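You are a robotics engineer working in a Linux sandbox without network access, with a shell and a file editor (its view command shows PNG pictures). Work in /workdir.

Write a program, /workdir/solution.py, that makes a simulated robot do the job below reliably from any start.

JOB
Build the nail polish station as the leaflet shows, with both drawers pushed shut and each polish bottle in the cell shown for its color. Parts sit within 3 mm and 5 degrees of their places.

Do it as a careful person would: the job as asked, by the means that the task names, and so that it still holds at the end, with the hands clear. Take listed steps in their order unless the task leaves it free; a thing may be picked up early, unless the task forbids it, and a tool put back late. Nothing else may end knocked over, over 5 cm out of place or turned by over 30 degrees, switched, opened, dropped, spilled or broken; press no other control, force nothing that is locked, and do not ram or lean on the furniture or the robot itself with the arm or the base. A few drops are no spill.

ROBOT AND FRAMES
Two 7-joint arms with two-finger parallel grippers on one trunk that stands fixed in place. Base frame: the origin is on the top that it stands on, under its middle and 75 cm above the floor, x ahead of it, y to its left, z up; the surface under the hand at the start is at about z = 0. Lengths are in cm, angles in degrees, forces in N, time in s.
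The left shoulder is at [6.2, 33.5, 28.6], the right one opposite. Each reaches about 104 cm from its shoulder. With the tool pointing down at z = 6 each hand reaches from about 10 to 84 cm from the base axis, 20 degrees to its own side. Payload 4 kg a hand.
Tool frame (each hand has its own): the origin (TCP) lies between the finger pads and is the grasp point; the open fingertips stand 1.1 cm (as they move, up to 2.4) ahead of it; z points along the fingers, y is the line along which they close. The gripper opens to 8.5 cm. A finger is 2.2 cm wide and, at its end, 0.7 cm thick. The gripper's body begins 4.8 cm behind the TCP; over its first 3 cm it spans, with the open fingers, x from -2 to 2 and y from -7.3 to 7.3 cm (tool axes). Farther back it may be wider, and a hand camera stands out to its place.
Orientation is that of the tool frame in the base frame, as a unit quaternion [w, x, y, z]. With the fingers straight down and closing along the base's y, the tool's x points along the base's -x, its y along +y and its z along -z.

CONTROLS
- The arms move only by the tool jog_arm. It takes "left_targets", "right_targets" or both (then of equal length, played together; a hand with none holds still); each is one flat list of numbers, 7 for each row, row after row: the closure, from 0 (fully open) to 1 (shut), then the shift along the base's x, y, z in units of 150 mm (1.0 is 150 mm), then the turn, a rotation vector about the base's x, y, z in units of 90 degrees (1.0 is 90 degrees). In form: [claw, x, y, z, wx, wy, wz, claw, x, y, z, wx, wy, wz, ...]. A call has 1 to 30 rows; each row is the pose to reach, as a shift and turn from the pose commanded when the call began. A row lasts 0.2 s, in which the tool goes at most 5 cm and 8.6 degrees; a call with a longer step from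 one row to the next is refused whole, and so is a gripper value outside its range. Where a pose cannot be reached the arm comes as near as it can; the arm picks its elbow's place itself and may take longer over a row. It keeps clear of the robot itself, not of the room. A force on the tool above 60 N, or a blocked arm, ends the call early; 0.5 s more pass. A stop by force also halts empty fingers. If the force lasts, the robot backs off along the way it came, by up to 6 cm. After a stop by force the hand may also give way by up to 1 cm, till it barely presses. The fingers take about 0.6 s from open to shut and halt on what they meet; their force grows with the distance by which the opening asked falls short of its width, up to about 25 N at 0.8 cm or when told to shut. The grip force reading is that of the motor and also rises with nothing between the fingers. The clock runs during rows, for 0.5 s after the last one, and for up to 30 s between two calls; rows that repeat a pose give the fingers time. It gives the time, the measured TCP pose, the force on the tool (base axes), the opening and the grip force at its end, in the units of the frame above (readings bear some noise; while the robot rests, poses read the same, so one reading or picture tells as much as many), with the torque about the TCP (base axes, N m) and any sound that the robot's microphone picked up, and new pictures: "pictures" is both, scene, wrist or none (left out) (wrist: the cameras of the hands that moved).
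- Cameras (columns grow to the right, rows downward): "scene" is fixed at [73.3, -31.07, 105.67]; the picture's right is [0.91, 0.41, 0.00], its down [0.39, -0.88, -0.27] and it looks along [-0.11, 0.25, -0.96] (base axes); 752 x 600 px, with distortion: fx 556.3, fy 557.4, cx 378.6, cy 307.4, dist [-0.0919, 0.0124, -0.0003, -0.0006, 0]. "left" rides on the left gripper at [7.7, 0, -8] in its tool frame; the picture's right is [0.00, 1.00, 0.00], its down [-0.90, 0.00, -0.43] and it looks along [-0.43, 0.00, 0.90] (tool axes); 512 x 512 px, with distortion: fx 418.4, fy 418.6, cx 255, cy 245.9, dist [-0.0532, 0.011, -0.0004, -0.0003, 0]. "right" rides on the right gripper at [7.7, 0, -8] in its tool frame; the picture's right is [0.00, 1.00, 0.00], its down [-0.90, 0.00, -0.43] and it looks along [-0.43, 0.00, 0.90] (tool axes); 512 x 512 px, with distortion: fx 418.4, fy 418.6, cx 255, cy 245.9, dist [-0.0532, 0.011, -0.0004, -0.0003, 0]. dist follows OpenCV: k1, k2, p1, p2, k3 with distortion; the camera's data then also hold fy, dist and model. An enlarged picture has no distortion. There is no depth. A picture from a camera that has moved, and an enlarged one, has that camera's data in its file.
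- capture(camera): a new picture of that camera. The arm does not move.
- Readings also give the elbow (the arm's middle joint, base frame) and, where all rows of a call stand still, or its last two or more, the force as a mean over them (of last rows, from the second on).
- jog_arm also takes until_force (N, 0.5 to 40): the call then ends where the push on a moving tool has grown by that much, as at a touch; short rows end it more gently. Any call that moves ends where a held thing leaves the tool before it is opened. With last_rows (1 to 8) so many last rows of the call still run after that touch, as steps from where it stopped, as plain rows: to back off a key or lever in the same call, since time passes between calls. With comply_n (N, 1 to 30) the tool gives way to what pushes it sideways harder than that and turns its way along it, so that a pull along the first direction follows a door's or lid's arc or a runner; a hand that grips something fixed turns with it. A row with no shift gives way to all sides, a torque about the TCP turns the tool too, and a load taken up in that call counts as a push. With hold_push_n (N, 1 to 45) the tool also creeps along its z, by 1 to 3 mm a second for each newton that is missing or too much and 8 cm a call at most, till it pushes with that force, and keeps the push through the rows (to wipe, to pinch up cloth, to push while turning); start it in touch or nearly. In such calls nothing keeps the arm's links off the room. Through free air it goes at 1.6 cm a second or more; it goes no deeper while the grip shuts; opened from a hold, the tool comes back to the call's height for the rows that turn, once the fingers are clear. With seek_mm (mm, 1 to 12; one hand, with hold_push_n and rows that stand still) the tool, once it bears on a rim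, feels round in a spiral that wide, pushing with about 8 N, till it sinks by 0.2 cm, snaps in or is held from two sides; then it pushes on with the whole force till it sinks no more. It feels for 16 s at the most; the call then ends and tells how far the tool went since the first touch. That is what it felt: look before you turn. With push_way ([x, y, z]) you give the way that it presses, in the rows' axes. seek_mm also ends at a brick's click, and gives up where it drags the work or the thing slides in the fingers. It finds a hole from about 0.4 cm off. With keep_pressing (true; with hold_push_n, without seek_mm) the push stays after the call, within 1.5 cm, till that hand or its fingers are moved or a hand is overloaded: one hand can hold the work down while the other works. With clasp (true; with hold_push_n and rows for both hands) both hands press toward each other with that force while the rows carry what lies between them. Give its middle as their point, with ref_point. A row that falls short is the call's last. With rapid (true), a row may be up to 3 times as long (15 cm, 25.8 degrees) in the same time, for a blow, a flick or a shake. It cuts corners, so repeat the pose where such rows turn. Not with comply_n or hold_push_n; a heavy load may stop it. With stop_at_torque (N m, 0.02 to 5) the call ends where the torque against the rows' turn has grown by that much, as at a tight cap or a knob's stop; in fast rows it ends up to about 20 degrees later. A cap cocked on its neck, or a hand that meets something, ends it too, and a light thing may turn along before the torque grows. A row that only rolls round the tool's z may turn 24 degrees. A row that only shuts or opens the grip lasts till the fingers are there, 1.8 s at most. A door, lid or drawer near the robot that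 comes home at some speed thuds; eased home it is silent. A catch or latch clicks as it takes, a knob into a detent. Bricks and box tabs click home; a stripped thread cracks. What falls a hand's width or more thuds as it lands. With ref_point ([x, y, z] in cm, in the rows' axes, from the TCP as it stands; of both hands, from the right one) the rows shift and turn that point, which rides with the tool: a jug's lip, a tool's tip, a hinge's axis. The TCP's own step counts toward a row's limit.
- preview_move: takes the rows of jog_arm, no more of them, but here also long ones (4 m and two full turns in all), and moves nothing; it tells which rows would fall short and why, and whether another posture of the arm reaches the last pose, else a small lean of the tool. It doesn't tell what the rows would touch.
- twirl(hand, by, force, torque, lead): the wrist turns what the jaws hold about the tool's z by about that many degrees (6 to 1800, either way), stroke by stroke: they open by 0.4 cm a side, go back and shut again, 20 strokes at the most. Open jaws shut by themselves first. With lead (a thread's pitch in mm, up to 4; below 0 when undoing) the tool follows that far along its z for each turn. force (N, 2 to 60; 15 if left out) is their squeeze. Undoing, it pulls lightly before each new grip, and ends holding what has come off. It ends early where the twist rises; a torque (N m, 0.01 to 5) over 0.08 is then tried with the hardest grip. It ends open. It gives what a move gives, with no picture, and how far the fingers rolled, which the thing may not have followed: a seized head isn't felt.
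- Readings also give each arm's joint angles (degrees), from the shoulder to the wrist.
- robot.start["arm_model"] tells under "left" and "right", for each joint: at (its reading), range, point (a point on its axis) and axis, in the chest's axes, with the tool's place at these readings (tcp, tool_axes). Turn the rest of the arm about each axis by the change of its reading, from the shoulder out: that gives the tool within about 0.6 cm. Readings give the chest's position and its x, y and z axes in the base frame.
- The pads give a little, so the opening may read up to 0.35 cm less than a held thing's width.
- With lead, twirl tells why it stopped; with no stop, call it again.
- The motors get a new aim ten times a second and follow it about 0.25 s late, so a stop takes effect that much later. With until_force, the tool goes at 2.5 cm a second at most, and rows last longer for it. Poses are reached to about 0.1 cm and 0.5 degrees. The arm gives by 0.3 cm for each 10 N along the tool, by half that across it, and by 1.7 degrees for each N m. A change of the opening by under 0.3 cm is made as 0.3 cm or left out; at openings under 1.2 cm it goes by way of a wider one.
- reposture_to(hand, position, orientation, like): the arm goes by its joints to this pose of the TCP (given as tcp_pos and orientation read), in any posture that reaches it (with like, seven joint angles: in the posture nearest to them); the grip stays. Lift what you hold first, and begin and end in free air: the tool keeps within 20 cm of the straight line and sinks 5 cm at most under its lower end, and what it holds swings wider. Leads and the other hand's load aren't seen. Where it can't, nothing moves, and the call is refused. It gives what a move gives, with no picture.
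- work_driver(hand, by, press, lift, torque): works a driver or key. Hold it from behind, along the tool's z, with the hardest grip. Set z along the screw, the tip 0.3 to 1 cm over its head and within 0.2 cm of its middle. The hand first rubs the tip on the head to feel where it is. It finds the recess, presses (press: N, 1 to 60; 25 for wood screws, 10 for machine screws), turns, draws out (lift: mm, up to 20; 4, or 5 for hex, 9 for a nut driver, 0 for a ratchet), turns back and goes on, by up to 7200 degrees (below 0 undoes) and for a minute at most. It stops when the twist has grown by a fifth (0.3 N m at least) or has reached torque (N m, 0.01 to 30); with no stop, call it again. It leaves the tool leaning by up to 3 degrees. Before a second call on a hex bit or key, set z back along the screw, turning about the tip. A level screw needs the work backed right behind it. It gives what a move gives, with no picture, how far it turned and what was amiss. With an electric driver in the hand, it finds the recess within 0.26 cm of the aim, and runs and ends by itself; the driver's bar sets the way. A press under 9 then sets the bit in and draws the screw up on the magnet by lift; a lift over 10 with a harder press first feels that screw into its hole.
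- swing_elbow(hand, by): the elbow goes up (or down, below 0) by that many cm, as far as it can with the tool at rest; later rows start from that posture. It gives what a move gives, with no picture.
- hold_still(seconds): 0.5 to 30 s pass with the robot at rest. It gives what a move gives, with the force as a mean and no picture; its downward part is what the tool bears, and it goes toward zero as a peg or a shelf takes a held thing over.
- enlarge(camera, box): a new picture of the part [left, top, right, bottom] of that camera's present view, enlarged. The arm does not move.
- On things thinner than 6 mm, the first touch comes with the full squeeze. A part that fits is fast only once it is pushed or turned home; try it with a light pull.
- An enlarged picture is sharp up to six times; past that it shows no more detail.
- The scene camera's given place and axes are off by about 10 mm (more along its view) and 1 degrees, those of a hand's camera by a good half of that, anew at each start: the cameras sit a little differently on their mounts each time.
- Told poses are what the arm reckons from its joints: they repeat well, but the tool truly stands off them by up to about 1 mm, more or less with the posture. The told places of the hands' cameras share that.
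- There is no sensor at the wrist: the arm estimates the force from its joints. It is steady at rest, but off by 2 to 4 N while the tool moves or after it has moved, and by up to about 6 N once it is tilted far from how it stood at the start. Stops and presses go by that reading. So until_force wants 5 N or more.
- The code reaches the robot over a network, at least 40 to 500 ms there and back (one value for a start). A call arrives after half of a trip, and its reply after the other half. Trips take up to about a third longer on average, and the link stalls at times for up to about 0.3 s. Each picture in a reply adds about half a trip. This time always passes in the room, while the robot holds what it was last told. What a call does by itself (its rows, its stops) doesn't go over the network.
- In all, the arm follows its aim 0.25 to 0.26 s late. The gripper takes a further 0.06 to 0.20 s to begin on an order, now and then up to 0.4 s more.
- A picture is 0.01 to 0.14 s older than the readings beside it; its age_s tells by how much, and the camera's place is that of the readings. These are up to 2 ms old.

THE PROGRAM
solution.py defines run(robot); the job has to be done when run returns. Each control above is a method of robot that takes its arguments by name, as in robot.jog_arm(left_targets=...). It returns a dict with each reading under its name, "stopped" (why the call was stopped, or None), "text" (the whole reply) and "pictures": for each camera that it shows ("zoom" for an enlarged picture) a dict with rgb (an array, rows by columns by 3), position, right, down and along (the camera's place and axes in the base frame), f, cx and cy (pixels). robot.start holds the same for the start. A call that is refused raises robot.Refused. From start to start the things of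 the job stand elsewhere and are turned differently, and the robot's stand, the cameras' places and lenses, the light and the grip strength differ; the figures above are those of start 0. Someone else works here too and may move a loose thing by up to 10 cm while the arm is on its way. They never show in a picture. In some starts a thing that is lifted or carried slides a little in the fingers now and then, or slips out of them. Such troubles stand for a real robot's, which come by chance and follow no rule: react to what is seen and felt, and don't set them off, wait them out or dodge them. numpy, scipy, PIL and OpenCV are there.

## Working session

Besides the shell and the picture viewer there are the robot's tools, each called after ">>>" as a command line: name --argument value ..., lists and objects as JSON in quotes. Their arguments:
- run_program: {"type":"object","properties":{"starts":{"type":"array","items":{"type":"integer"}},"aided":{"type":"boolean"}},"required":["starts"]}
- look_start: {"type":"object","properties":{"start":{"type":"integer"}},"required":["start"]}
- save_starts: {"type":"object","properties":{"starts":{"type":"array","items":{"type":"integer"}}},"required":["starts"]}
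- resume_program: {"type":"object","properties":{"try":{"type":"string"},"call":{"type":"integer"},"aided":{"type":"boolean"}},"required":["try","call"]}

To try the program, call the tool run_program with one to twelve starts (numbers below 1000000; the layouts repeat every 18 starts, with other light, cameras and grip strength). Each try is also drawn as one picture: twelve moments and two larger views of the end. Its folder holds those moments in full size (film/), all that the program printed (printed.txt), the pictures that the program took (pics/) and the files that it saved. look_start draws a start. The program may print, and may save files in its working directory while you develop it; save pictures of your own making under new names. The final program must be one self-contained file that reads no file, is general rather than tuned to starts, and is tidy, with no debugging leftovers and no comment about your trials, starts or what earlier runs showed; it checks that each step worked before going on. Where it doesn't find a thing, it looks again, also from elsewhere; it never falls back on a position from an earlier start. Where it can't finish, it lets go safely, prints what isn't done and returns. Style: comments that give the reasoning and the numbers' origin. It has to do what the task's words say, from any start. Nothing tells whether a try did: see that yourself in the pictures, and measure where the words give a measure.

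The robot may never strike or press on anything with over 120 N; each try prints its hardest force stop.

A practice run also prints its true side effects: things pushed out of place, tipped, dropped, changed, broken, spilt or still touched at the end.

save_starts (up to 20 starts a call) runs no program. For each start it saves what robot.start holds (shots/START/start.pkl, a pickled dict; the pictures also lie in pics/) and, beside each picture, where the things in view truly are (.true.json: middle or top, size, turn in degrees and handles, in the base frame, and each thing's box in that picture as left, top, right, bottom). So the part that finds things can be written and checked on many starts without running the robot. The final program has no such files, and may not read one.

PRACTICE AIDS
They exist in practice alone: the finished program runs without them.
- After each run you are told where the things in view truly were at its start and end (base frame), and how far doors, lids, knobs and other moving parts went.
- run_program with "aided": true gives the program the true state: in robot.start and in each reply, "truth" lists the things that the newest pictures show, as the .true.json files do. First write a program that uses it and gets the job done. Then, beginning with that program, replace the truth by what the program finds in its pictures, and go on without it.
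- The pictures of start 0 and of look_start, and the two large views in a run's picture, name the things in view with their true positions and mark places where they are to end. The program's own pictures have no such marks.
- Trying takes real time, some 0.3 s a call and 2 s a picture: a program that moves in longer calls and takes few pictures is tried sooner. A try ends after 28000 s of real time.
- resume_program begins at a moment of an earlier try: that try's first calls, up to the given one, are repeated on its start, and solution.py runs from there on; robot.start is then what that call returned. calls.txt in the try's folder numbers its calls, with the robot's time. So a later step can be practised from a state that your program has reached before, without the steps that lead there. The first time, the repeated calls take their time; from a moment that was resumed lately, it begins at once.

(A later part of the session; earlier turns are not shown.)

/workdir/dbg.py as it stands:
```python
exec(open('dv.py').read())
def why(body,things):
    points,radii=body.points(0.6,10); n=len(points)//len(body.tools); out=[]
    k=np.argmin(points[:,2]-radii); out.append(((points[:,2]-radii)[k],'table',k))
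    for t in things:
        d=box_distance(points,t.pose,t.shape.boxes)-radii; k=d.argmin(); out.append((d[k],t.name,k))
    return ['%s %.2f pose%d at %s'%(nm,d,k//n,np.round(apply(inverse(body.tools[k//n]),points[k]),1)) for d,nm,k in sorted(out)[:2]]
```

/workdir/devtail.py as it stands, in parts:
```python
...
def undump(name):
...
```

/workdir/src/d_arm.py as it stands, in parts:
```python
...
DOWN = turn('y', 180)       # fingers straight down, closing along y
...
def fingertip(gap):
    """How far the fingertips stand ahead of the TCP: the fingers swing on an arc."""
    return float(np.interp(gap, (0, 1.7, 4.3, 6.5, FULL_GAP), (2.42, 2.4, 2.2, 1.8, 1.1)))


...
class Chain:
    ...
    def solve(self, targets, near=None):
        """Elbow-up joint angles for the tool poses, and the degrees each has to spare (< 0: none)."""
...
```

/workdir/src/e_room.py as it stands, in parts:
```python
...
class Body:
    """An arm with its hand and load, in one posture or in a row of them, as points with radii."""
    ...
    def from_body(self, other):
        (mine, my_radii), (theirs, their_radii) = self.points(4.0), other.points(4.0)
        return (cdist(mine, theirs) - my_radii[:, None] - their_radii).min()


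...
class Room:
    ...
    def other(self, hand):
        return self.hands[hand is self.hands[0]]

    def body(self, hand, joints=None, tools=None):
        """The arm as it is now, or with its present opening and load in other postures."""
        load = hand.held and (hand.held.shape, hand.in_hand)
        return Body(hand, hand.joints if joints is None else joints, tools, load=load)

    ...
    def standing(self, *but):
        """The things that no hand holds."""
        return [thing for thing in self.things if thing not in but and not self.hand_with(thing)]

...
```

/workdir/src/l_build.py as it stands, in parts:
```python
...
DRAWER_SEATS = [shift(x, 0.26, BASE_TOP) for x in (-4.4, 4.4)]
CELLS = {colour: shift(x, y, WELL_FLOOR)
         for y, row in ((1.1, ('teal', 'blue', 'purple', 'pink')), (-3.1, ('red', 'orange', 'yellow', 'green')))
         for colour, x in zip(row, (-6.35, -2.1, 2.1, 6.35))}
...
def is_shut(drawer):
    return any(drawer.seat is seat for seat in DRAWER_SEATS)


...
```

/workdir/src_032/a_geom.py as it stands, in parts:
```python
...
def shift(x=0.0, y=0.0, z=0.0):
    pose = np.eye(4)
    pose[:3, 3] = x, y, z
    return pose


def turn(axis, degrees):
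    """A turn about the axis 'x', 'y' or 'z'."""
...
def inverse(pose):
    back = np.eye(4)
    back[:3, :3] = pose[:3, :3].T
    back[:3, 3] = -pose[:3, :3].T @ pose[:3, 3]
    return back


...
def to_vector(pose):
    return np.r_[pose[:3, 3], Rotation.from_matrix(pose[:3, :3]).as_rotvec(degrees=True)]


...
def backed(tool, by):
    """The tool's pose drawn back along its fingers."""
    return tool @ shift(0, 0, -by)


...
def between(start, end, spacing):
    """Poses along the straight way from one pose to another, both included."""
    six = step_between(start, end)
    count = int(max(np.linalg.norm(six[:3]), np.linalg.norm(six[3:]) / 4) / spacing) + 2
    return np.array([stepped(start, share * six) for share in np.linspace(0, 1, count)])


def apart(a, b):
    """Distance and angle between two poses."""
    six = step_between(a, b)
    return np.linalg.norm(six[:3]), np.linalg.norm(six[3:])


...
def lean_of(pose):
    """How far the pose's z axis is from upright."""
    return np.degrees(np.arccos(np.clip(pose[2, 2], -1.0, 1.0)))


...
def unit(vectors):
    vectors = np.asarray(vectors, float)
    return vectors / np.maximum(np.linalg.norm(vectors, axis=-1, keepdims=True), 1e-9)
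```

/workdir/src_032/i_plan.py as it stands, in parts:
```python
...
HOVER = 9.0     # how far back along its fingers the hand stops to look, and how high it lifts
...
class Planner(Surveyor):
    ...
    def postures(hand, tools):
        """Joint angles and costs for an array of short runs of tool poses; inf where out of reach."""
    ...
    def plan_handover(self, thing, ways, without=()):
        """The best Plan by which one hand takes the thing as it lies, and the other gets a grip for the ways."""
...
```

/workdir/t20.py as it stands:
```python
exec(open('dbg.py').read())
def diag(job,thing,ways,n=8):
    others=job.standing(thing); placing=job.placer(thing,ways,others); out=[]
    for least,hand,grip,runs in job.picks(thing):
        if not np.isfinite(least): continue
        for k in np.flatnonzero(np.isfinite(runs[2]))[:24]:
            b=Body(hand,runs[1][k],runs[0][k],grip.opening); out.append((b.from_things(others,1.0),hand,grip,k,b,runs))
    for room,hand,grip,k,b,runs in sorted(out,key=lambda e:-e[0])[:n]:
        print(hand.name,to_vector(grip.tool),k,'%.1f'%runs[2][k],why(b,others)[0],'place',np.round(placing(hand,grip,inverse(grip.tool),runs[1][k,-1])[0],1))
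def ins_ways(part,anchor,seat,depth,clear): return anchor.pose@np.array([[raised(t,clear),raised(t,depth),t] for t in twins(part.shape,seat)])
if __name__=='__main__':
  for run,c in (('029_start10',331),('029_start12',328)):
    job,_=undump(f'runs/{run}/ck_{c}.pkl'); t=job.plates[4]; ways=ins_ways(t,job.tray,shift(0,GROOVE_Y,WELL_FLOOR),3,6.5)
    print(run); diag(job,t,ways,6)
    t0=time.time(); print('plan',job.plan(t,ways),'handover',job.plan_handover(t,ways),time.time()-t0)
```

>>> run_program --starts '[18,20,21,23,24,25,28,29,30,31,32,33]'

```text
start 18: the program ran to its end; ended at 1587 s after 694 calls; force stops 0; side effects: none; picture: runs/032_start18/film.png
truly, at the start (base frame, cm): station base middle [51.5, -2.4, 0.9], turned -82.0 degrees; short panel middle [51.8, -43.0, 3.1], turned 90.0 degrees; short panel middle [51.8, -35.0, 3.1], turned 90.0 degrees; short panel middle [51.8, -27.0, 3.1], turned 90.0 degrees; long panel middle [43.5, -33.0, 3.1], turned 90.0 degrees; bamboo tray middle [38.2, 23.0, 2.8], turned 90.0 degrees; small drawer middle [51.7, 17.0, 2.7], turned 90.0 degrees; small drawer middle [53.0, 36.7, 2.6], turned 6.0 degrees; long divider middle [39.5, -33.0, 1.9], turned 90.0 degrees; short divider middle [51.8, -39.0, 1.9], turned 90.0 degrees; short divider middle [51.8, -31.0, 1.9], turned 90.0 degrees; short divider middle [51.8, -23.0, 1.9], turned 90.0 degrees; polish bottle middle [61.1, -27.3, 4.8], turned -125.0 degrees; polish bottle middle [61.5, 32.0, 4.4], turned 90.0 degrees; polish bottle middle [61.5, 20.0, 4.4], turned 90.0 degrees; polish bottle middle [52.8, -49.7, 3.6], turned -80.0 degrees
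truly, at the end (base frame, cm): station base middle [51.5, -2.4, 0.9], turned -82.0 degrees; short panel middle [53.0, -11.0, 3.5], turned 98.0 degrees; short panel middle [50.4, 6.4, 3.5], turned 98.0 degrees; long panel middle [57.0, -1.6, 3.5], turned 98.0 degrees; bamboo tray middle [52.3, -2.2, 7.8], turned -82.0 degrees; long divider middle [51.3, -2.3, 8.3], turned 99.0 degrees; short divider middle [52.0, -6.5, 8.3], turned 98.0 degrees; short divider middle [51.3, -2.3, 8.3], turned 98.0 degrees; short divider middle [50.7, 1.9, 8.3], turned 98.0 degrees; polish bottle middle [48.3, 3.7, 10.4], turned -116.0 degrees; polish bottle middle [48.9, -0.6, 10.4], turned 68.0 degrees; polish bottle middle [49.5, -4.7, 10.4], turned 53.0 degrees; polish bottle middle [50.1, -8.9, 10.4], turned -12.0 degrees; polish bottle middle [52.4, 4.3, 10.4], turned 84.0 degrees; polish bottle middle [53.1, 0.2, 10.4], turned -96.0 degrees; polish bottle middle [53.7, -4.1, 10.4], turned 83.0 degrees
the blue bottle: no grip on the blue bottle suits both where it is and where it goes
DONE real 2223 cpu 232

start 20: the program ran to its end; ended at 1385 s after 722 calls; force stops 0; side effects: none; picture: runs/032_start20/film.png
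truly, at the start (base frame, cm): station base middle [54.3, -3.4, 0.9], turned -165.0 degrees; short panel middle [81.2, -29.1, 3.1], turned 135.0 degrees; short panel middle [75.5, -23.5, 3.1], turned 135.0 degrees; short panel middle [69.9, -17.8, 3.1], turned 135.0 degrees; long panel middle [68.2, -27.9, 3.1], turned 135.0 degrees; bamboo tray middle [18.2, 11.5, 2.8], turned -29.0 degrees; small drawer middle [38.7, 13.2, 2.7], turned 135.0 degrees; small drawer middle [30.2, 21.7, 2.7], turned 135.0 degrees; long divider middle [65.4, -30.8, 1.9], turned 135.0 degrees; short divider middle [78.3, -26.3, 1.9], turned 135.0 degrees; short divider middle [72.7, -20.6, 1.9], turned 135.0 degrees; short divider middle [67.0, -15.0, 1.9], turned 135.0 degrees; polish bottle middle [78.6, -13.3, 4.8], turned 135.0 degrees; polish bottle middle [20.6, 31.2, 1.7], turned 44.0 degrees; polish bottle middle [47.4, 22.5, 4.4], turned 113.0 degrees; polish bottle middle [86.8, -30.1, 3.6], turned 148.0 degrees
truly, at the end (base frame, cm): station base middle [54.3, -3.4, 0.9], turned -165.0 degrees; short panel middle [45.9, -5.8, 3.5], turned -165.0 degrees; short panel middle [62.9, -1.2, 3.5], turned -165.0 degrees; short panel middle [54.4, -3.5, 3.5], turned -165.0 degrees; bamboo tray middle [54.6, -4.0, 7.8], turned -165.0 degrees; small drawer middle [58.5, -1.8, 3.7], turned -165.0 degrees; small drawer middle [50.0, -4.1, 3.7], turned -165.0 degrees; long divider middle [54.4, -3.1, 8.3], turned -165.0 degrees; short divider middle [50.3, -4.2, 8.3], turned -165.0 degrees; short divider middle [54.4, -3.1, 8.3], turned -165.0 degrees; short divider middle [58.5, -2.0, 8.3], turned -165.0 degrees; polish bottle middle [59.9, 0.7, 10.4], turned -180.0 degrees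; polish bottle middle [55.8, -0.6, 10.4], turned -131.0 degrees; polish bottle middle [51.8, -1.6, 10.4], turned 128.0 degrees; polish bottle middle [47.8, -2.8, 10.4], turned 149.0 degrees; polish bottle middle [61.0, -3.4, 10.4], turned 166.0 degrees
the blue bottle: the blue bottle is never where it was last seen
the orange bottle: no grip on the orange bottle suits both where it is and where it goes
DONE real 2061 cpu 233

start 21: the program ran to its end; ended at 1073 s after 592 calls; force stops 0; side effects: none; picture: runs/032_start21/film.png
truly, at the start (base frame, cm): station base middle [56.3, 2.7, 0.9], turned -71.0 degrees; short panel middle [81.2, -29.1, 3.1], turned 135.0 degrees; short panel middle [75.5, -23.5, 3.1], turned 135.0 degrees; short panel middle [69.9, -17.8, 3.1], turned 135.0 degrees; long panel middle [68.2, -27.9, 3.1], turned 135.0 degrees; bamboo tray middle [19.0, 6.2, 2.8], turned -138.0 degrees; small drawer middle [38.7, 13.2, 2.7], turned 135.0 degrees; small drawer middle [30.2, 21.7, 2.7], turned 135.0 degrees; long divider middle [65.4, -30.8, 1.9], turned 135.0 degrees; short divider middle [78.3, -26.3, 1.9], turned 135.0 degrees; short divider middle [72.7, -20.6, 1.9], turned 135.0 degrees; short divider middle [67.0, -15.0, 1.9], turned 135.0 degrees; polish bottle middle [79.8, -12.7, 4.8], turned -165.0 degrees; polish bottle middle [22.7, 33.2, 1.7], turned -143.0 degrees; polish bottle middle [43.5, 22.3, 4.4], turned 135.0 degrees; polish bottle middle [91.5, -25.2, 3.6], turned -129.0 degrees
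truly, at the end (base frame, cm): station base middle [56.3, 2.7, 0.9], turned -70.0 degrees; bamboo tray middle [57.0, 2.9, 7.8], turned -70.0 degrees; long divider middle [56.1, 2.5, 8.3], turned 110.0 degrees; short divider middle [57.5, -1.5, 8.3], turned 109.0 degrees; short divider middle [56.1, 2.6, 8.3], turned 109.0 degrees; short divider middle [54.7, 6.5, 8.3], turned 110.0 degrees; polish bottle middle [52.0, 7.9, 10.4], turned -115.0 degrees; polish bottle middle [22.7, 33.2, 1.7], turned -143.0 degrees; polish bottle middle [43.5, 22.3, 4.4], turned 135.0 degrees; polish bottle middle [91.5, -25.2, 3.6], turned -129.0 degrees; polish bottle middle [56.0, 9.2, 10.4], turned 115.0 degrees; polish bottle middle [57.3, 5.3, 10.4], turned 72.0 degrees; polish bottle middle [58.8, 1.3, 10.4], turned 124.0 degrees; polish bottle middle [60.1, -2.7, 10.4], turned -102.0 degrees; small mirror middle [62.6, -33.6, 5.9], turned 135.0 degrees; polish station leaflet middle [29.3, -27.5, 13.3], turned 133.0 degrees
the orange bottle: no grip on the orange bottle suits both where it is and where it goes
the orange bottle: there is no clear way for the right hand
the orange bottle: no grip on the orange bottle suits both where it is and where it goes
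the orange bottle: there is no clear way for the right hand
the orange bottle: no grip on the orange bottle suits both where it is and where it goes
the orange bottle: there is no clear way for the right hand
the orange bottle: no grip on the orange bottle suits both where it is and where it goes
the orange bottle: there is no clear way for the right hand
the orange bottle: no grip on the orange bottle suits both where it is and where it goes
the orange bottle: there is no clear way for the right hand
FAILED the orange bottle real 1780 cpu 231

start 23: the program ran to its end; ended at 288 s after 90 calls; force stops 0; side effects: none; picture: runs/032_start23/film.png
truly, at the start (base frame, cm): station base middle [47.6, -3.5, 0.9], turned 91.0 degrees; short panel middle [51.8, -43.0, 3.1], turned 90.0 degrees; short panel middle [51.8, -35.0, 3.1], turned 90.0 degrees; short panel middle [51.8, -27.0, 3.1], turned 90.0 degrees; long panel middle [43.5, -33.0, 3.1], turned 90.0 degrees; bamboo tray middle [35.7, 32.4, 2.8], turned -102.0 degrees; small drawer middle [51.7, 17.0, 2.7], turned 90.0 degrees; small drawer middle [51.7, 29.0, 2.7], turned 90.0 degrees; long divider middle [39.5, -33.0, 1.9], turned 90.0 degrees; short divider middle [51.8, -39.0, 1.9], turned 90.0 degrees; short divider middle [51.8, -31.0, 1.9], turned 90.0 degrees; short divider middle [51.8, -23.0, 1.9], turned 90.0 degrees; polish bottle middle [61.2, -30.0, 4.8], turned 90.0 degrees; polish bottle middle [64.2, 32.6, 4.4], turned 94.0 degrees; polish bottle middle [59.0, 39.1, 3.6], turned 140.0 degrees; polish bottle middle [61.2, -42.0, 4.8], turned 90.0 degrees
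truly, at the end (base frame, cm): station base middle [47.6, -3.5, 0.9], turned 91.0 degrees; short panel middle [51.8, -43.0, 3.1], turned 90.0 degrees; short panel middle [51.8, -35.0, 3.1], turned 90.0 degrees; short panel middle [51.8, -27.0, 3.1], turned 90.0 degrees; long panel middle [43.5, -33.0, 3.1], turned 90.0 degrees; bamboo tray middle [35.7, 32.4, 2.8], turned -102.0 degrees; small drawer middle [51.7, 17.0, 2.7], turned 90.0 degrees; small drawer middle [51.7, 29.0, 2.7], turned 90.0 degrees; long divider middle [39.5, -33.0, 1.9], turned 90.0 degrees; short divider middle [51.8, -39.0, 1.9], turned 90.0 degrees; short divider middle [51.8, -31.0, 1.9], turned 90.0 degrees; short divider middle [51.8, -23.0, 1.9], turned 90.0 degrees; polish bottle middle [61.2, -30.0, 4.8], turned 90.0 degrees; polish bottle middle [64.2, 32.6, 4.4], turned 94.0 degrees; polish bottle middle [59.0, 39.1, 3.6], turned 140.0 degrees; polish bottle middle [61.2, -42.0, 4.8], turned 90.0 degrees
finding the parts: the rack with the flat parts and the mat are not to be seen
finding the parts: the rack with the flat parts and the mat are not to be seen
finding the parts: the rack with the flat parts and the mat are not to be seen
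FAILED finding the parts real 348 cpu 52

start 24: the program ran to its end; ended at 1434 s after 757 calls; force stops 0; side effects: none; picture: runs/032_start24/film.png
truly, at the start (base frame, cm): station base middle [46.6, -1.2, 0.9], turned 35.0 degrees; short panel middle [74.1, -22.1, 3.1], turned 135.0 degrees; short panel middle [68.4, -16.4, 3.1], turned 135.0 degrees; short panel middle [62.8, -10.7, 3.1], turned 135.0 degrees; long panel middle [61.2, -20.9, 3.1], turned 135.0 degrees; bamboo tray middle [17.8, 15.0, 2.8], turned 135.0 degrees; small drawer middle [31.6, 20.3, 2.7], turned 135.0 degrees; small drawer middle [25.0, 30.5, 2.7], turned 126.0 degrees; long divider middle [58.3, -23.7, 1.9], turned 135.0 degrees; short divider middle [71.3, -19.2, 1.9], turned 135.0 degrees; short divider middle [65.6, -13.6, 1.9], turned 135.0 degrees; short divider middle [60.0, -7.9, 1.9], turned 135.0 degrees; polish bottle middle [71.6, -6.2, 4.8], turned 135.0 degrees; polish bottle middle [15.2, 32.7, 3.6], turned -27.0 degrees; polish bottle middle [39.7, 29.3, 4.4], turned 91.0 degrees; polish bottle middle [87.8, -21.4, 1.7], turned 43.0 degrees
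truly, at the end (base frame, cm): station base middle [43.8, 3.0, 0.9], turned 44.0 degrees; short panel middle [50.1, 9.2, 3.5], turned -136.0 degrees; bamboo tray middle [43.4, 3.5, 7.8], turned 43.0 degrees; small drawer middle [40.9, -0.4, 3.7], turned 44.0 degrees; small drawer middle [47.2, 5.7, 3.7], turned 44.0 degrees; long divider middle [44.1, 2.8, 8.3], turned -137.0 degrees; short divider middle [47.2, 5.7, 8.3], turned -137.0 degrees; short divider middle [44.1, 2.8, 8.3], turned -137.0 degrees; short divider middle [41.1, -0.1, 8.3], turned -137.0 degrees; polish bottle middle [41.1, -2.9, 10.4], turned 178.0 degrees; polish bottle middle [44.1, -0.1, 10.4], turned -29.0 degrees; polish bottle middle [47.1, 2.7, 10.4], turned 58.0 degrees; polish bottle middle [50.1, 5.7, 10.4], turned 129.0 degrees; polish bottle middle [38.1, 0.0, 10.4], turned 126.0 degrees; polish bottle middle [41.2, 3.0, 10.4], turned -167.0 degrees; polish bottle middle [44.2, 5.8, 10.4], turned -125.0 degrees
the teal bottle: there is no clear way for the right hand
the orange bottle: there is no clear way for the right hand
the green bottle: no grip on the green bottle suits both where it is and where it goes
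DONE real 2142 cpu 237

start 25: the program ran to its end; ended at 1469 s after 704 calls; force stops 0; side effects: none; picture: runs/032_start25/film.png
truly, at the start (base frame, cm): station base middle [57.8, -0.5, 0.9], turned -152.0 degrees; short panel middle [81.2, -29.1, 3.1], turned 135.0 degrees; short panel middle [75.5, -23.5, 3.1], turned 135.0 degrees; short panel middle [69.9, -17.8, 3.1], turned 135.0 degrees; long panel middle [68.2, -27.9, 3.1], turned 135.0 degrees; bamboo tray middle [24.9, 7.9, 2.8], turned 135.0 degrees; small drawer middle [38.7, 13.2, 2.7], turned 135.0 degrees; small drawer middle [26.5, 25.6, 2.7], turned 132.0 degrees; long divider middle [65.4, -30.8, 1.9], turned 135.0 degrees; short divider middle [78.3, -26.3, 1.9], turned 135.0 degrees; short divider middle [72.7, -20.6, 1.9], turned 135.0 degrees; short divider middle [67.0, -15.0, 1.9], turned 135.0 degrees; polish bottle middle [78.6, -13.3, 4.8], turned 135.0 degrees; polish bottle middle [27.8, 37.8, 1.7], turned 51.0 degrees; polish bottle middle [43.5, 22.3, 4.4], turned 135.0 degrees; polish bottle middle [88.8, -28.6, 3.6], turned -168.0 degrees
truly, at the end (base frame, cm): station base middle [58.4, -1.7, 0.9], turned -152.0 degrees; short panel middle [50.7, -5.9, 3.5], turned -152.0 degrees; short panel middle [66.3, 2.4, 3.5], turned -152.0 degrees; short panel middle [58.5, -1.8, 3.5], turned -152.0 degrees; bamboo tray middle [58.8, -2.3, 7.8], turned -152.0 degrees; small drawer middle [54.3, -3.4, 3.7], turned -152.0 degrees; small drawer middle [62.1, 0.8, 3.7], turned -152.0 degrees; long divider middle [58.4, -1.4, 8.3], turned -152.0 degrees; short divider middle [54.6, -3.4, 8.3], turned -152.0 degrees; short divider middle [58.4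, -1.3, 8.3], turned -152.0 degrees; short divider middle [62.1, 0.6, 8.3], turned -152.0 degrees; polish bottle middle [63.0, 3.6, 10.4], turned 132.0 degrees; polish bottle middle [59.3, 1.5, 10.4], turned -165.0 degrees; polish bottle middle [55.7, -0.6, 10.4], turned 133.0 degrees; polish bottle middle [51.8, -2.5, 10.4], turned -170.0 degrees; polish bottle middle [65.0, -0.2, 10.4], turned 88.0 degrees
the orange bottle: no grip on the orange bottle suits both where it is and where it goes
DONE real 2148 cpu 241

start 28: the program ran to its end; ended at 1285 s after 744 calls; force stops 1, the hardest at 60 N; side effects: none; picture: runs/032_start28/film.png
truly, at the start (base frame, cm): station base middle [53.8, -3.7, 0.9], turned 150.0 degrees; short panel middle [81.2, -29.1, 3.1], turned 135.0 degrees; short panel middle [75.5, -23.5, 3.1], turned 135.0 degrees; short panel middle [69.9, -17.8, 3.1], turned 135.0 degrees; long panel middle [68.2, -27.9, 3.1], turned 135.0 degrees; bamboo tray middle [19.4, 5.6, 2.8], turned -131.0 degrees; small drawer middle [44.9, 21.5, 2.7], turned 143.0 degrees; small drawer middle [30.3, 21.8, 2.7], turned 135.0 degrees; long divider middle [65.4, -30.8, 1.9], turned 135.0 degrees; short divider middle [78.3, -26.3, 1.9], turned 135.0 degrees; short divider middle [72.7, -20.6, 1.9], turned 135.0 degrees; short divider middle [67.0, -15.0, 1.9], turned 135.0 degrees; polish bottle middle [78.6, -13.3, 4.8], turned 135.0 degrees; polish bottle middle [16.4, 27.1, 1.7], turned -135.0 degrees; polish bottle middle [28.7, 33.8, 3.6], turned 99.0 degrees; polish bottle middle [87.1, -21.8, 4.8], turned 135.0 degrees
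truly, at the end (base frame, cm): station base middle [53.8, -3.8, 0.9], turned 150.0 degrees; short panel middle [46.1, 0.5, 3.5], turned 150.0 degrees; short panel middle [61.4, -8.2, 3.5], turned 150.0 degrees; short panel middle [53.7, -3.9, 3.5], turned 150.0 degrees; bamboo tray middle [53.5, -4.4, 7.8], turned 150.0 degrees; small drawer middle [50.1, -1.2, 3.7], turned 150.0 degrees; small drawer middle [57.8, -5.6, 3.7], turned 150.0 degrees; long divider middle [54.0, -3.5, 8.3], turned 150.0 degrees; short divider middle [50.2, -1.4, 8.3], turned 150.0 degrees; short divider middle [54.0, -3.5, 8.3], turned 150.0 degrees; short divider middle [57.6, -5.6, 8.3], turned 150.0 degrees; polish bottle middle [60.6, -4.7, 10.4], turned 165.0 degrees; polish bottle middle [56.9, -2.8, 10.4], turned 116.0 degrees; polish bottle middle [53.1, -0.6, 10.4], turned 10.0 degrees; polish bottle middle [49.5, 1.4, 10.4], turned 75.0 degrees; polish bottle middle [58.5, -8.4, 10.4], turned 15.0 degrees
the second drawer: no grip on the drawer suits both where it is and where it goes
the orange bottle: no grip on the orange bottle suits both where it is and where it goes
DONE real 1997 cpu 245

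start 29: the program ran to its end; ended at 901 s after 465 calls; force stops 0; side effects: none; picture: runs/032_start29/film.png
truly, at the start (base frame, cm): station base middle [44.7, 3.3, 0.9], turned -13.0 degrees; short panel middle [74.1, -22.1, 3.1], turned 135.0 degrees; short panel middle [68.4, -16.4, 3.1], turned 135.0 degrees; short panel middle [62.8, -10.7, 3.1], turned 135.0 degrees; long panel middle [61.2, -20.9, 3.1], turned 135.0 degrees; bamboo tray middle [17.8, 15.0, 2.8], turned 135.0 degrees; small drawer middle [31.6, 20.3, 2.7], turned 135.0 degrees; small drawer middle [23.1, 28.8, 2.7], turned 135.0 degrees; long divider middle [58.3, -23.7, 1.9], turned 135.0 degrees; short divider middle [71.3, -19.2, 1.9], turned 135.0 degrees; short divider middle [65.6, -13.6, 1.9], turned 135.0 degrees; short divider middle [60.0, -7.9, 1.9], turned 135.0 degrees; polish bottle middle [71.6, -6.2, 4.8], turned 135.0 degrees; polish bottle middle [27.9, 37.8, 4.4], turned 135.0 degrees; polish bottle middle [22.6, 42.7, 3.6], turned -109.0 degrees; polish bottle middle [82.5, -20.3, 3.6], turned -79.0 degrees
truly, at the end (base frame, cm): station base middle [45.2, 4.8, 0.9], turned -13.0 degrees; bamboo tray middle [45.4, 5.5, 7.8], turned -13.0 degrees; small drawer middle [49.4, 3.4, 3.7], turned -13.0 degrees; small drawer middle [40.9, 5.4, 3.7], turned -13.0 degrees; long divider middle [45.2, 4.5, 8.3], turned 167.0 degrees; short divider middle [71.2, -19.2, 1.9], turned 135.0 degrees; short divider middle [65.9, -13.3, 1.4], turned -126.0 degrees; short divider middle [41.0, 5.4, 8.3], turned 167.0 degrees; polish bottle middle [71.5, -6.2, 4.8], turned 135.0 degrees; polish bottle middle [27.9, 37.8, 4.4], turned 135.0 degrees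; polish bottle middle [22.6, 42.7, 3.6], turned -109.0 degrees; polish bottle middle [82.5, -20.3, 3.6], turned -79.0 degrees; polish bottle middle [32.1, 32.7, 4.4], turned 42.0 degrees; polish bottle middle [67.3, -2.0, 4.8], turned 135.0 degrees; polish bottle middle [40.7, 25.1, 4.4], turned 135.0 degrees; polish bottle middle [75.8, -10.4, 4.8], turned 135.0 degrees
the middle divider: the right arm was stopped: stopped in row 6 (right hand): the held thing left the tool; the commanded pose is now the measured one
the middle divider: no grip on the short divider suits both where it is and where it goes
the middle divider: the fingers missed the short divider
the middle divider: no grip on the short divider suits both where it is and where it goes
the middle divider: the fingers missed the short divider
the middle divider: no grip on the short divider suits both where it is and where it goes
the middle divider: the fingers missed the short divider
the middle divider: no grip on the short divider suits both where it is and where it goes
the middle divider: the fingers missed the short divider
the middle divider: no grip on the short divider suits both where it is and where it goes
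FAILED the middle divider real 1273 cpu 182

start 30: the program ran to its end; ended at 1305 s after 714 calls; force stops 0; side effects: none; picture: runs/032_start30/film.png
truly, at the start (base frame, cm): station base middle [52.5, -6.0, 0.9], turned -117.0 degrees; short panel middle [81.2, -29.1, 3.1], turned 135.0 degrees; short panel middle [75.5, -23.5, 3.1], turned 135.0 degrees; short panel middle [69.9, -17.8, 3.1], turned 135.0 degrees; long panel middle [68.2, -27.9, 3.1], turned 135.0 degrees; bamboo tray middle [24.2, 7.9, 2.8], turned 136.0 degrees; small drawer middle [37.9, 13.5, 2.7], turned 136.0 degrees; small drawer middle [29.2, 21.8, 2.7], turned 136.0 degrees; long divider middle [65.4, -30.8, 1.9], turned 135.0 degrees; short divider middle [78.3, -26.3, 1.9], turned 135.0 degrees; short divider middle [72.7, -20.6, 1.9], turned 135.0 degrees; short divider middle [67.0, -15.0, 1.9], turned 135.0 degrees; polish bottle middle [78.6, -13.3, 4.8], turned 135.0 degrees; polish bottle middle [35.1, 31.1, 4.4], turned 100.0 degrees; polish bottle middle [42.5, 24.2, 4.4], turned 14.0 degrees; polish bottle middle [92.6, -27.0, 3.6], turned 171.0 degrees
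truly, at the end (base frame, cm): station base middle [52.5, -6.0, 0.9], turned -117.0 degrees; short panel middle [48.7, -13.9, 3.5], turned -117.0 degrees; short panel middle [56.6, 1.8, 3.5], turned -117.0 degrees; short panel middle [52.6, -6.0, 3.5], turned 63.0 degrees; bamboo tray middle [53.1, -6.2, 7.8], turned -117.0 degrees; small drawer middle [54.0, -1.9, 3.7], turned -117.0 degrees; small drawer middle [50.1, -9.8, 3.7], turned -117.0 degrees; long divider middle [52.2, -5.8, 8.3], turned 63.0 degrees; short divider middle [50.3, -9.6, 8.3], turned -118.0 degrees; short divider middle [52.2, -5.8, 8.3], turned -118.0 degrees; short divider middle [54.2, -2.0, 8.3], turned 62.0 degrees; polish bottle middle [53.3, 0.8, 10.4], turned 122.0 degrees; polish bottle middle [51.3, -3.0, 10.4], turned 56.0 degrees; polish bottle middle [49.3, -6.7, 10.4], turned -15.0 degrees; polish bottle middle [47.4, -10.4, 10.4], turned -172.0 degrees; polish bottle middle [57.0, -1.1, 10.4], turned 149.0 degrees
the teal bottle: no grip on the teal bottle suits both where it is and where it goes
the blue bottle: the blue bottle is never where it was last seen
DONE real 2017 cpu 228

start 31: the program ran to its end; ended at 2039 s after 1189 calls; force stops 0; side effects: none; picture: runs/032_start31/film.png
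truly, at the start (base frame, cm): station base middle [46.0, -5.4, 0.9], turned -24.0 degrees; short panel middle [51.8, -43.0, 3.1], turned 90.0 degrees; short panel middle [51.8, -35.0, 3.1], turned 90.0 degrees; short panel middle [51.8, -27.0, 3.1], turned 90.0 degrees; long panel middle [43.5, -33.0, 3.1], turned 90.0 degrees; bamboo tray middle [32.0, 29.3, 2.8], turned -177.0 degrees; small drawer middle [51.7, 17.0, 2.7], turned 90.0 degrees; small drawer middle [49.3, 33.5, 2.7], turned -91.0 degrees; long divider middle [39.5, -33.0, 1.9], turned 90.0 degrees; short divider middle [51.8, -39.0, 1.9], turned 90.0 degrees; short divider middle [51.8, -31.0, 1.9], turned 90.0 degrees; short divider middle [51.8, -23.0, 1.9], turned 90.0 degrees; polish bottle middle [61.2, -30.0, 4.8], turned 90.0 degrees; polish bottle middle [61.9, 40.6, 1.7], turned 1.0 degrees; polish bottle middle [63.1, 17.4, 4.4], turned 147.0 degrees; polish bottle middle [51.3, -52.5, 1.7], turned -1.0 degrees
truly, at the end (base frame, cm): station base middle [54.1, -1.5, 0.9], turned -15.0 degrees; short panel middle [62.7, -3.6, 3.5], turned 165.0 degrees; bamboo tray middle [54.3, -0.8, 7.8], turned -15.0 degrees; small drawer middle [58.2, -3.0, 3.7], turned -15.0 degrees; small drawer middle [49.7, -0.8, 3.7], turned -15.0 degrees; long divider middle [54.0, -1.8, 8.3], turned 165.0 degrees; short divider middle [58.1, -2.8, 8.3], turned 165.0 degrees; short divider middle [54.0, -1.7, 8.3], turned 165.0 degrees; short divider middle [49.9, -0.6, 8.3], turned 165.0 degrees; polish bottle middle [47.4, -2.2, 10.4], turned 90.0 degrees; polish bottle middle [51.5, -3.2, 10.4], turned -116.0 degrees; polish bottle middle [55.5, -4.3, 10.4], turned 143.0 degrees; polish bottle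 middle [59.6, -5.5, 10.4], turned 92.0 degrees; polish bottle middle [48.4, 1.9, 10.4], turned 144.0 degrees; polish bottle middle [52.5, 0.8, 10.4], turned 135.0 degrees; polish bottle middle [56.6, -0.3, 10.4], turned 135.0 degrees
the purple bottle: the right arm was stopped: stopped in row 2 (right hand): the held thing left the tool; the commanded pose is now the measured one
the purple bottle: no grip on the purple bottle suits both where it is and where it goes
the green bottle: the green bottle is never where it was last seen
the green bottle: the green bottle is never where it was last seen
the green bottle: the green bottle is never where it was last seen
the green bottle: the green bottle is never where it was last seen
the green bottle: the green bottle is never where it was last seen
the green bottle: the green bottle is never where it was last seen
the green bottle: the green bottle is never where it was last seen
the green bottle: no grip on the green bottle suits both where it is and where it goes
DONE real 2735 cpu 326

start 32: the program ran to its end; ended at 2842 s after 1325 calls; force stops 0; side effects: none; picture: runs/032_start32/film.png
truly, at the start (base frame, cm): station base middle [54.8, -6.7, 0.9], turned 23.0 degrees; short panel middle [51.8, -43.0, 3.1], turned 90.0 degrees; short panel middle [51.8, -35.0, 3.1], turned 90.0 degrees; short panel middle [51.8, -27.0, 3.1], turned 90.0 degrees; long panel middle [43.5, -33.0, 3.1], turned 90.0 degrees; bamboo tray middle [31.1, 30.6, 2.8], turned -18.0 degrees; small drawer middle [50.2, 18.2, 2.7], turned 93.0 degrees; small drawer middle [49.5, 30.2, 2.7], turned 93.0 degrees; long divider middle [39.5, -33.0, 1.9], turned 90.0 degrees; short divider middle [51.8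, -39.0, 1.9], turned 90.0 degrees; short divider middle [51.8, -31.0, 1.9], turned 90.0 degrees; short divider middle [51.8, -23.0, 1.9], turned 90.0 degrees; polish bottle middle [61.2, -30.0, 4.8], turned 90.0 degrees; polish bottle middle [59.1, 33.7, 4.4], turned 93.0 degrees; polish bottle middle [62.3, 21.2, 4.4], turned 127.0 degrees; polish bottle middle [61.2, -42.0, 4.8], turned 90.0 degrees
truly, at the end (base frame, cm): station base middle [49.8, -0.2, 0.9], turned 14.0 degrees; bamboo tray middle [49.7, 0.5, 7.8], turned 13.0 degrees; small drawer middle [54.1, 0.4, 3.7], turned 14.0 degrees; small drawer middle [45.6, -1.7, 3.7], turned 14.0 degrees; long divider middle [49.9, -0.5, 8.3], turned -166.0 degrees; short divider middle [54.0, 0.5, 8.3], turned 13.0 degrees; short divider middle [49.9, -0.5, 8.3], turned -167.0 degrees; short divider middle [45.8, -1.5, 8.3], turned -167.0 degrees; polish bottle middle [44.2, -4.1, 10.4], turned 103.0 degrees; polish bottle middle [48.4, -3.0, 10.4], turned 47.0 degrees; polish bottle middle [52.4, -2.0, 10.4], turned 81.0 degrees; polish bottle middle [56.6, -1.0, 10.4], turned 133.0 degrees; polish bottle middle [43.3, 0.0, 10.4], turned 91.0 degrees; polish bottle middle [47.3, 1.0, 10.4], turned -122.0 degrees; polish bottle middle [51.5, 2.1, 10.4], turned -110.0 degrees; polish bottle middle [55.6, 3.0, 10.4], turned 103.0 degrees
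the middle panel: the robot refused jog_arm: row 1 steps farther than a row can; nothing moved
the right divider: the short divider does not go in
the right divider: the short divider is not where it should show in the pictures
the right divider: the short divider does not go in
DONE real 4540 cpu 423

start 33: the program ran to its end; ended at 617 s after 331 calls; force stops 0; side effects: none; picture: runs/032_start33/film.png
truly, at the start (base frame, cm): station base middle [57.8, 0.8, 0.9], turned 70.0 degrees; short panel middle [81.2, -29.1, 3.1], turned 135.0 degrees; short panel middle [75.5, -23.5, 3.1], turned 135.0 degrees; short panel middle [69.9, -17.8, 3.1], turned 135.0 degrees; long panel middle [68.2, -27.9, 3.1], turned 135.0 degrees; bamboo tray middle [18.5, 9.8, 2.8], turned 145.0 degrees; small drawer middle [37.9, 16.4, 2.7], turned -39.0 degrees; small drawer middle [30.3, 22.2, 2.7], turned 140.0 degrees; long divider middle [65.4, -30.8, 1.9], turned 135.0 degrees; short divider middle [78.3, -26.3, 1.9], turned 135.0 degrees; short divider middle [72.7, -20.6, 1.9], turned 135.0 degrees; short divider middle [67.0, -15.0, 1.9], turned 135.0 degrees; polish bottle middle [85.4, -16.0, 4.8], turned 58.0 degrees; polish bottle middle [24.7, 35.4, 1.7], turned -126.0 degrees; polish bottle middle [43.5, 24.0, 4.4], turned 140.0 degrees; polish bottle middle [87.1, -21.8, 4.8], turned 135.0 degrees
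truly, at the end (base frame, cm): station base middle [55.4, 3.5, 0.9], turned 70.0 degrees; short panel middle [58.3, 11.8, 3.5], turned 70.0 degrees; short panel middle [55.3, 3.5, 3.5], turned 70.0 degrees; long panel middle [50.1, 5.5, 3.5], turned -110.0 degrees; bamboo tray middle [54.7, 3.7, 7.8], turned 70.0 degrees; small drawer middle [62.4, 5.5, 3.7], turned 70.0 degrees; small drawer middle [54.2, -0.8, 3.7], turned 69.0 degrees; long divider middle [65.4, -30.8, 1.9], turned 135.0 degrees; short divider middle [78.3, -26.3, 1.9], turned 135.0 degrees; short divider middle [72.7, -20.6, 1.9], turned 135.0 degrees; short divider middle [67.0, -15.0, 1.9], turned 135.0 degrees; polish bottle middle [85.4, -16.0, 4.8], turned 58.0 degrees; polish bottle middle [24.7, 35.4, 1.7], turned -126.0 degrees; polish bottle middle [43.5, 24.0, 4.4], turned 140.0 degrees; polish bottle middle [87.1, -21.8, 4.8], turned 135.0 degrees; polish bottle middle [38.9, 27.9, 4.4], turned 140.0 degrees
the tray: the tray does not sit in its place
the second drawer: no hand can get at the knob of the drawer
the second drawer: no hand can get at the knob of the drawer
the second drawer: no hand can get at the knob of the drawer
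the second drawer: no hand can get at the knob of the drawer
the second drawer: no hand can get at the knob of the drawer
the second drawer: no hand can get at the knob of the drawer
the second drawer: no hand can get at the knob of the drawer
the second drawer: no hand can get at the knob of the drawer
the second drawer: no hand can get at the knob of the drawer
the second drawer: no hand can get at the knob of the drawer
FAILED the second drawer real 906 cpu 98
```

```bash
cd /workdir && echo 23; grep -E "rack|calibrate" runs/032_start23/trace.txt | cut -c1-140 | head -4; echo 29; grep -A16 "left the tool" runs/032_start29/trace.txt | cut -c1-150; echo 21; grep -B3 -A8 -m1 "no grip" runs/032_start21/trace.txt | cut -c1-150; echo 28; grep -n -i -B1 -A1 "60 N\|force above\|overload" runs/032_start28/calls.txt | cut -c1-220 | head; echo 33;  grep -B12 -m1 "does not sit" runs/032_start33/trace.txt | cut -c1-150
```

```text
23
6 c18 t55 calibrate base [-0.34 0.69 0.66 -0.67 -0.11 -0.16] [47.61 -3.76 0.04 -0.25 0.04 91.49] [1 1 1 0.99 0.97 1 1 1]
11 c28 t94 calibrate base [-0.69 0.09 1.72 -0.63 0.02 0.07] [47.64 -3.53 -0.05 0.06 0.11 91.34] [1 0.95 0.97 1 1 1 1 1]
12 c31 t106 rack rack [0.92 0.36 0.33 0.28]
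13 c32 t106 trouble  the rack with the flat parts and the mat are not to be seen
29
290 c351 t656 trouble  the right arm was stopped: stopped in row 6 (right hand): the held thing left the tool; the commanded pose is now the measured 
291 c351 t656 CK  trouble
292 c358 t670 settle base 0.94 1043
293 c367 t683 plate short divider [65.7 -12.81 2.35 3.54 -9.46 -135.18] [0.22 0.2 0.42]
294 c367 t683 plate short divider [65.96 -11.9 1.5 90.51 -5.63 -5.95] [0.95 0.97 0.93]
295 c367 t683 plate short divider [65.57 -14.88 1.47 -89.24 5.94 -5.58] [0.84 0.87 0.83]
296 c368 t683 trouble  no grip on the short divider suits both where it is and where it goes
297 c368 t683 CK  trouble
298 c368 t683 plan short divider right [-3.45 2.3 1.5 90 -0 0] 2.02
299 c375 t710 settle short divider 1.0 110
300 c375 t710 approach short divider 0.12 0.12
301 c377 t712 settle short divider 1.0 107
302 c377 t712 approach short divider 0.15 0.08
303 c379 t716 grip short divider 0.0 3.0
304 c382 t720 trouble  the fingers missed the short divider
305 c382 t720 CK  trouble
306 c385 t726 settle base 0.94 1043
21
491 c570 t1004 confirm tray [0.97 0.94] [789 877]
492 c570 t1004 confirm red bottle [1 0.97] [98 74]
493 c570 t1004 CK  the red bottle
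494 c571 t1004 trouble  no grip on the orange bottle suits both where it is and where it goes
495 c571 t1004 CK  trouble
496 c571 t1004 plan orange bottle right [1.57 0 2 -0 -90 -0] 3.24
497 c574 t1021 trouble  there is no clear way for the right hand
498 c574 t1021 CK  trouble
499 c577 t1026 settle base 0.95 1455
500 c578 t1026 trouble  no grip on the orange bottle suits both where it is and where it goes
501 c578 t1026 CK  trouble
502 c578 t1026 plan orange bottle right [1.57 0 2 -0 -90 -0] 3.35
28
33
173 c184 t372 CK  over tray
174 c191 t388 measure tray [0.09 -0.02 -0.09 -0.57 0.73 -0.11] [-0.17 -0 0.13 0.14 0.25 -0.05]
175 c191 t388 confirm tray [0.99 0.77 0.9] [148 578 533]
176 c191 t388 confirm base [0 0.76 0.52] [0 192 183]
177 c193 t393 lower tray 0.0 0.55 [2.7 0 -0.3] stopped in row 5 (right hand): the force on the tool changed
178 c195 t393 measure tray [0.03 -0.01 -0.02 0.4 -0.12 0.02] [-0.11 -0.03 -0.15 -0.16 -0.1 0.11]
179 c195 t393 confirm tray [0.99 0.94] [149 574]
180 c195 t393 confirm base [0 0.83] [0 163]
181 c195 t393 home tray 0.37 0.18 [-0.26 0.22 0.05 0.95 0.21 0.14]
182 c199 t398 verify tray 0.35 -0.33 [-0.22 0.25 -0.09 2.28 -0.03 0.1]
183 c199 t398 confirm base [0 0.83] [0 157]
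184 c199 t398 confirm tray [0.98 0.94] [333 737]
185 c200 t398 trouble  the tray does not sit in its place
```

```bash
cd /workdir && f=$(ls runs/032_start23/tr/*rack.jpg | head -1); cp $f v/a.jpg; echo $f
```

```text
runs/032_start23/tr/012_rack.jpg
```

View /workdir/v/a.jpg

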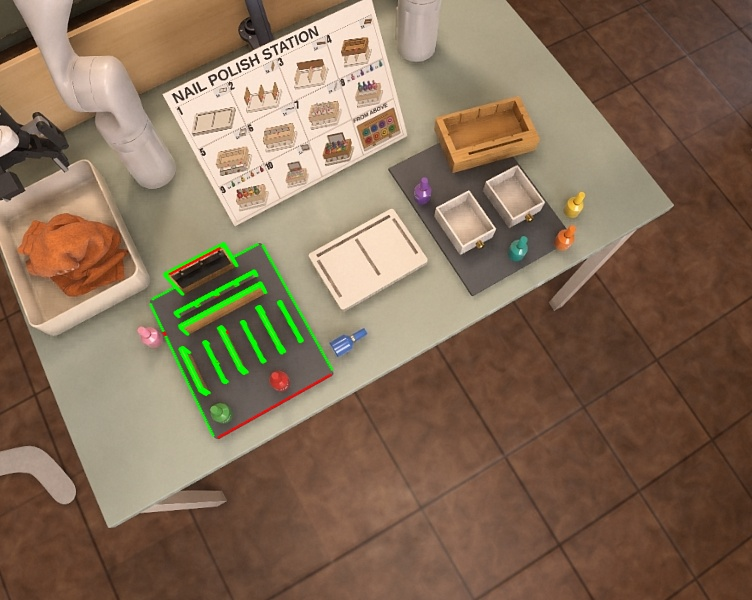

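```bash
cd /workdir && cat > t25.py <<'E'
exec(open('t20.py').read().split("if __name__")[0])
job,_=undump('runs/032_start21/ck_571.pkl'); t=job.bottles['orange']
print(to_vector(t.pose),lean_of(t.pose))
ways=ins_ways(t,job.tray,CELLS['orange'],3,8.5)
p=job.plan_handover(t,ways); print(p and (p.hand.name,to_vector(p.start@p.grip.tool)))
hand=p.hand; target=backed(p.start@p.grip.tool,HOVER)
for h in job.hands: h.link.readings[h.name+'_finger_gap']=p.grip.opening
print('target',to_vector(target),hand.chain.solve(target),'now',hand.joints,'other',to_vector(job.other(hand).tool))
job,_=undump('runs/032_start21/ck_574.pkl'); hand=job.hands[1]
(last,),_=hand.chain.solve(target); things=job.standing(); other=job.body(job.other(hand))
inward = unit(hand.chain.shoulder[:2] - target[:2, 3])
for height in (14,20,26,33,40):
  for drawn in (0,6,12,-8):
    poses = between(target, shift(*drawn * inward, height - target[2, 3]) @ target, 2.5)
    path, spares = hand.chain.solve(poses, last); body = job.body(hand, path[1:], poses[1:])
    print(height,drawn,spares[1:].min().round(1),why(body,things)[0],body.from_body(other).round(1))
print('---33')
job,_=undump('runs/032_start33/'+sorted(os.listdir('runs/032_start33'),key=lambda f:int(f[3:-4]) if f.startswith('ck_') else 0)[-1])
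drawer=next(d for d in job.drawers if not is_shut(d)); self=job
seat = min(DRAWER_SEATS, key=lambda seat: apart(seat, drawer.seat)[0]); out = (inverse(seat) @ drawer.seat)[1, 3]; print(out)
pushes = [backed(shift(0, -6.5, 1.5) @ turn('z', -90) @ turn('y', lean) @ shift(1.1) @ turn('z', flip) @ DOWN, fingertip(0)) for lean in (10, 20, 30) for flip in (0, 180)]
stages = [shift(0, out - 1.2, 7), shift(0, out - 1.2), shift(0, 0.35)]
runs = self.base.pose @np.array([[seat @ stage @ push for stage in stages] for push in pushes])
for h in job.hands:
    j,c=job.postures(h,runs); print(h.name,c)
    for k in np.flatnonzero(np.isfinite(c)): print(why(Body(h,j[k],runs[k],0.0),job.standing(drawer)))
E
python t25.py; grep -E "drag" runs/032_start33/trace.txt
```

```text
[24.83 30.29 1.67 -96.62 47.71 95.3] 90.81954634855677
('right', array([23.6, 31.9, 3.21, 79.31, 160.79, -0.64]))
target [23.53 32 12.21 79.31 160.79 -0.64] (array([[75.12, 60.82, 0.16, 40.04, 0.49, 79.68, 52.36]]), array([28.04])) now [34.8 33.6 -4 81 -5.3 51.7 29.7] other [55.97 28.29 27.04 117.58 -16.18 8.87]
14 0 26.1 mast 1.00 pose0 at [-26.9 -33.9 -28.1] -0.1
14 6 35.8 arm foot 0.41 pose2 at [8.2 -5.2 -18] 1.4
14 12 37.5 arm foot 0.09 pose2 at [8.2 -5.2 -18] 1.3
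14 -8 -2.5 mast 0.87 pose0 at [-27.4 -34.5 -27.1] -4.0
20 0 17.0 mast 1.00 pose0 at [-26.9 -33.9 -28] -0.2
20 6 32.5 mast 0.84 pose3 at [-22.5 -28.1 -32.1] 1.3
20 12 35.2 arm foot -0.03 pose3 at [8.2 -5.2 -13.5] 1.2
20 -8 -1.0 mast 0.89 pose0 at [-27.3 -34.4 -26.6] -3.2
26 0 -3.8 mast 0.90 pose5 at [-26.2 -33.2 -14.6] -0.2
26 6 28.1 mast 0.85 pose5 at [-22.8 -28.6 -27.8] 0.7
26 12 32.8 arm foot 0.56 pose3 at [8.2 -5.2 -13.5] 1.3
26 -8 -1.0 mast 0.87 pose1 at [-27.4 -34.6 -23.3] -3.0
33 0 -4.4 mast 0.84 pose7 at [-26 -33.1 -9.5] -0.4
33 6 13.9 mast 0.85 pose8 at [-22.2 -28 -19] 0.5
33 12 24.7 mast 0.84 pose8 at [-19.7 -24.5 -30.9] 1.0
33 -8 -9.8 mast 0.75 pose8 at [-30.2 -38.9 -5.2] -3.8
40 0 -4.7 mast 0.84 pose7 at [-25.9 -33 -9.2] -1.0
40 6 -1.0 mast 0.82 pose11 at [-22.2 -28.1 -12.2] 0.3
40 12 10.0 mast 0.83 pose11 at [-19.1 -23.8 -23.6] 0.8
40 -8 -1.0 mast 0.71 pose11 at [-30.5 -39.5 -0.1] -5.6
---33
-5.61978481986165
left [inf inf inf inf inf inf]
right [inf inf inf inf inf inf]
75 c70 t163 drag short panel 4.47
80 c78 t175 dragged short panel [-4 2 0 0 0 0] [4.2 -3.4 1.4] None
```

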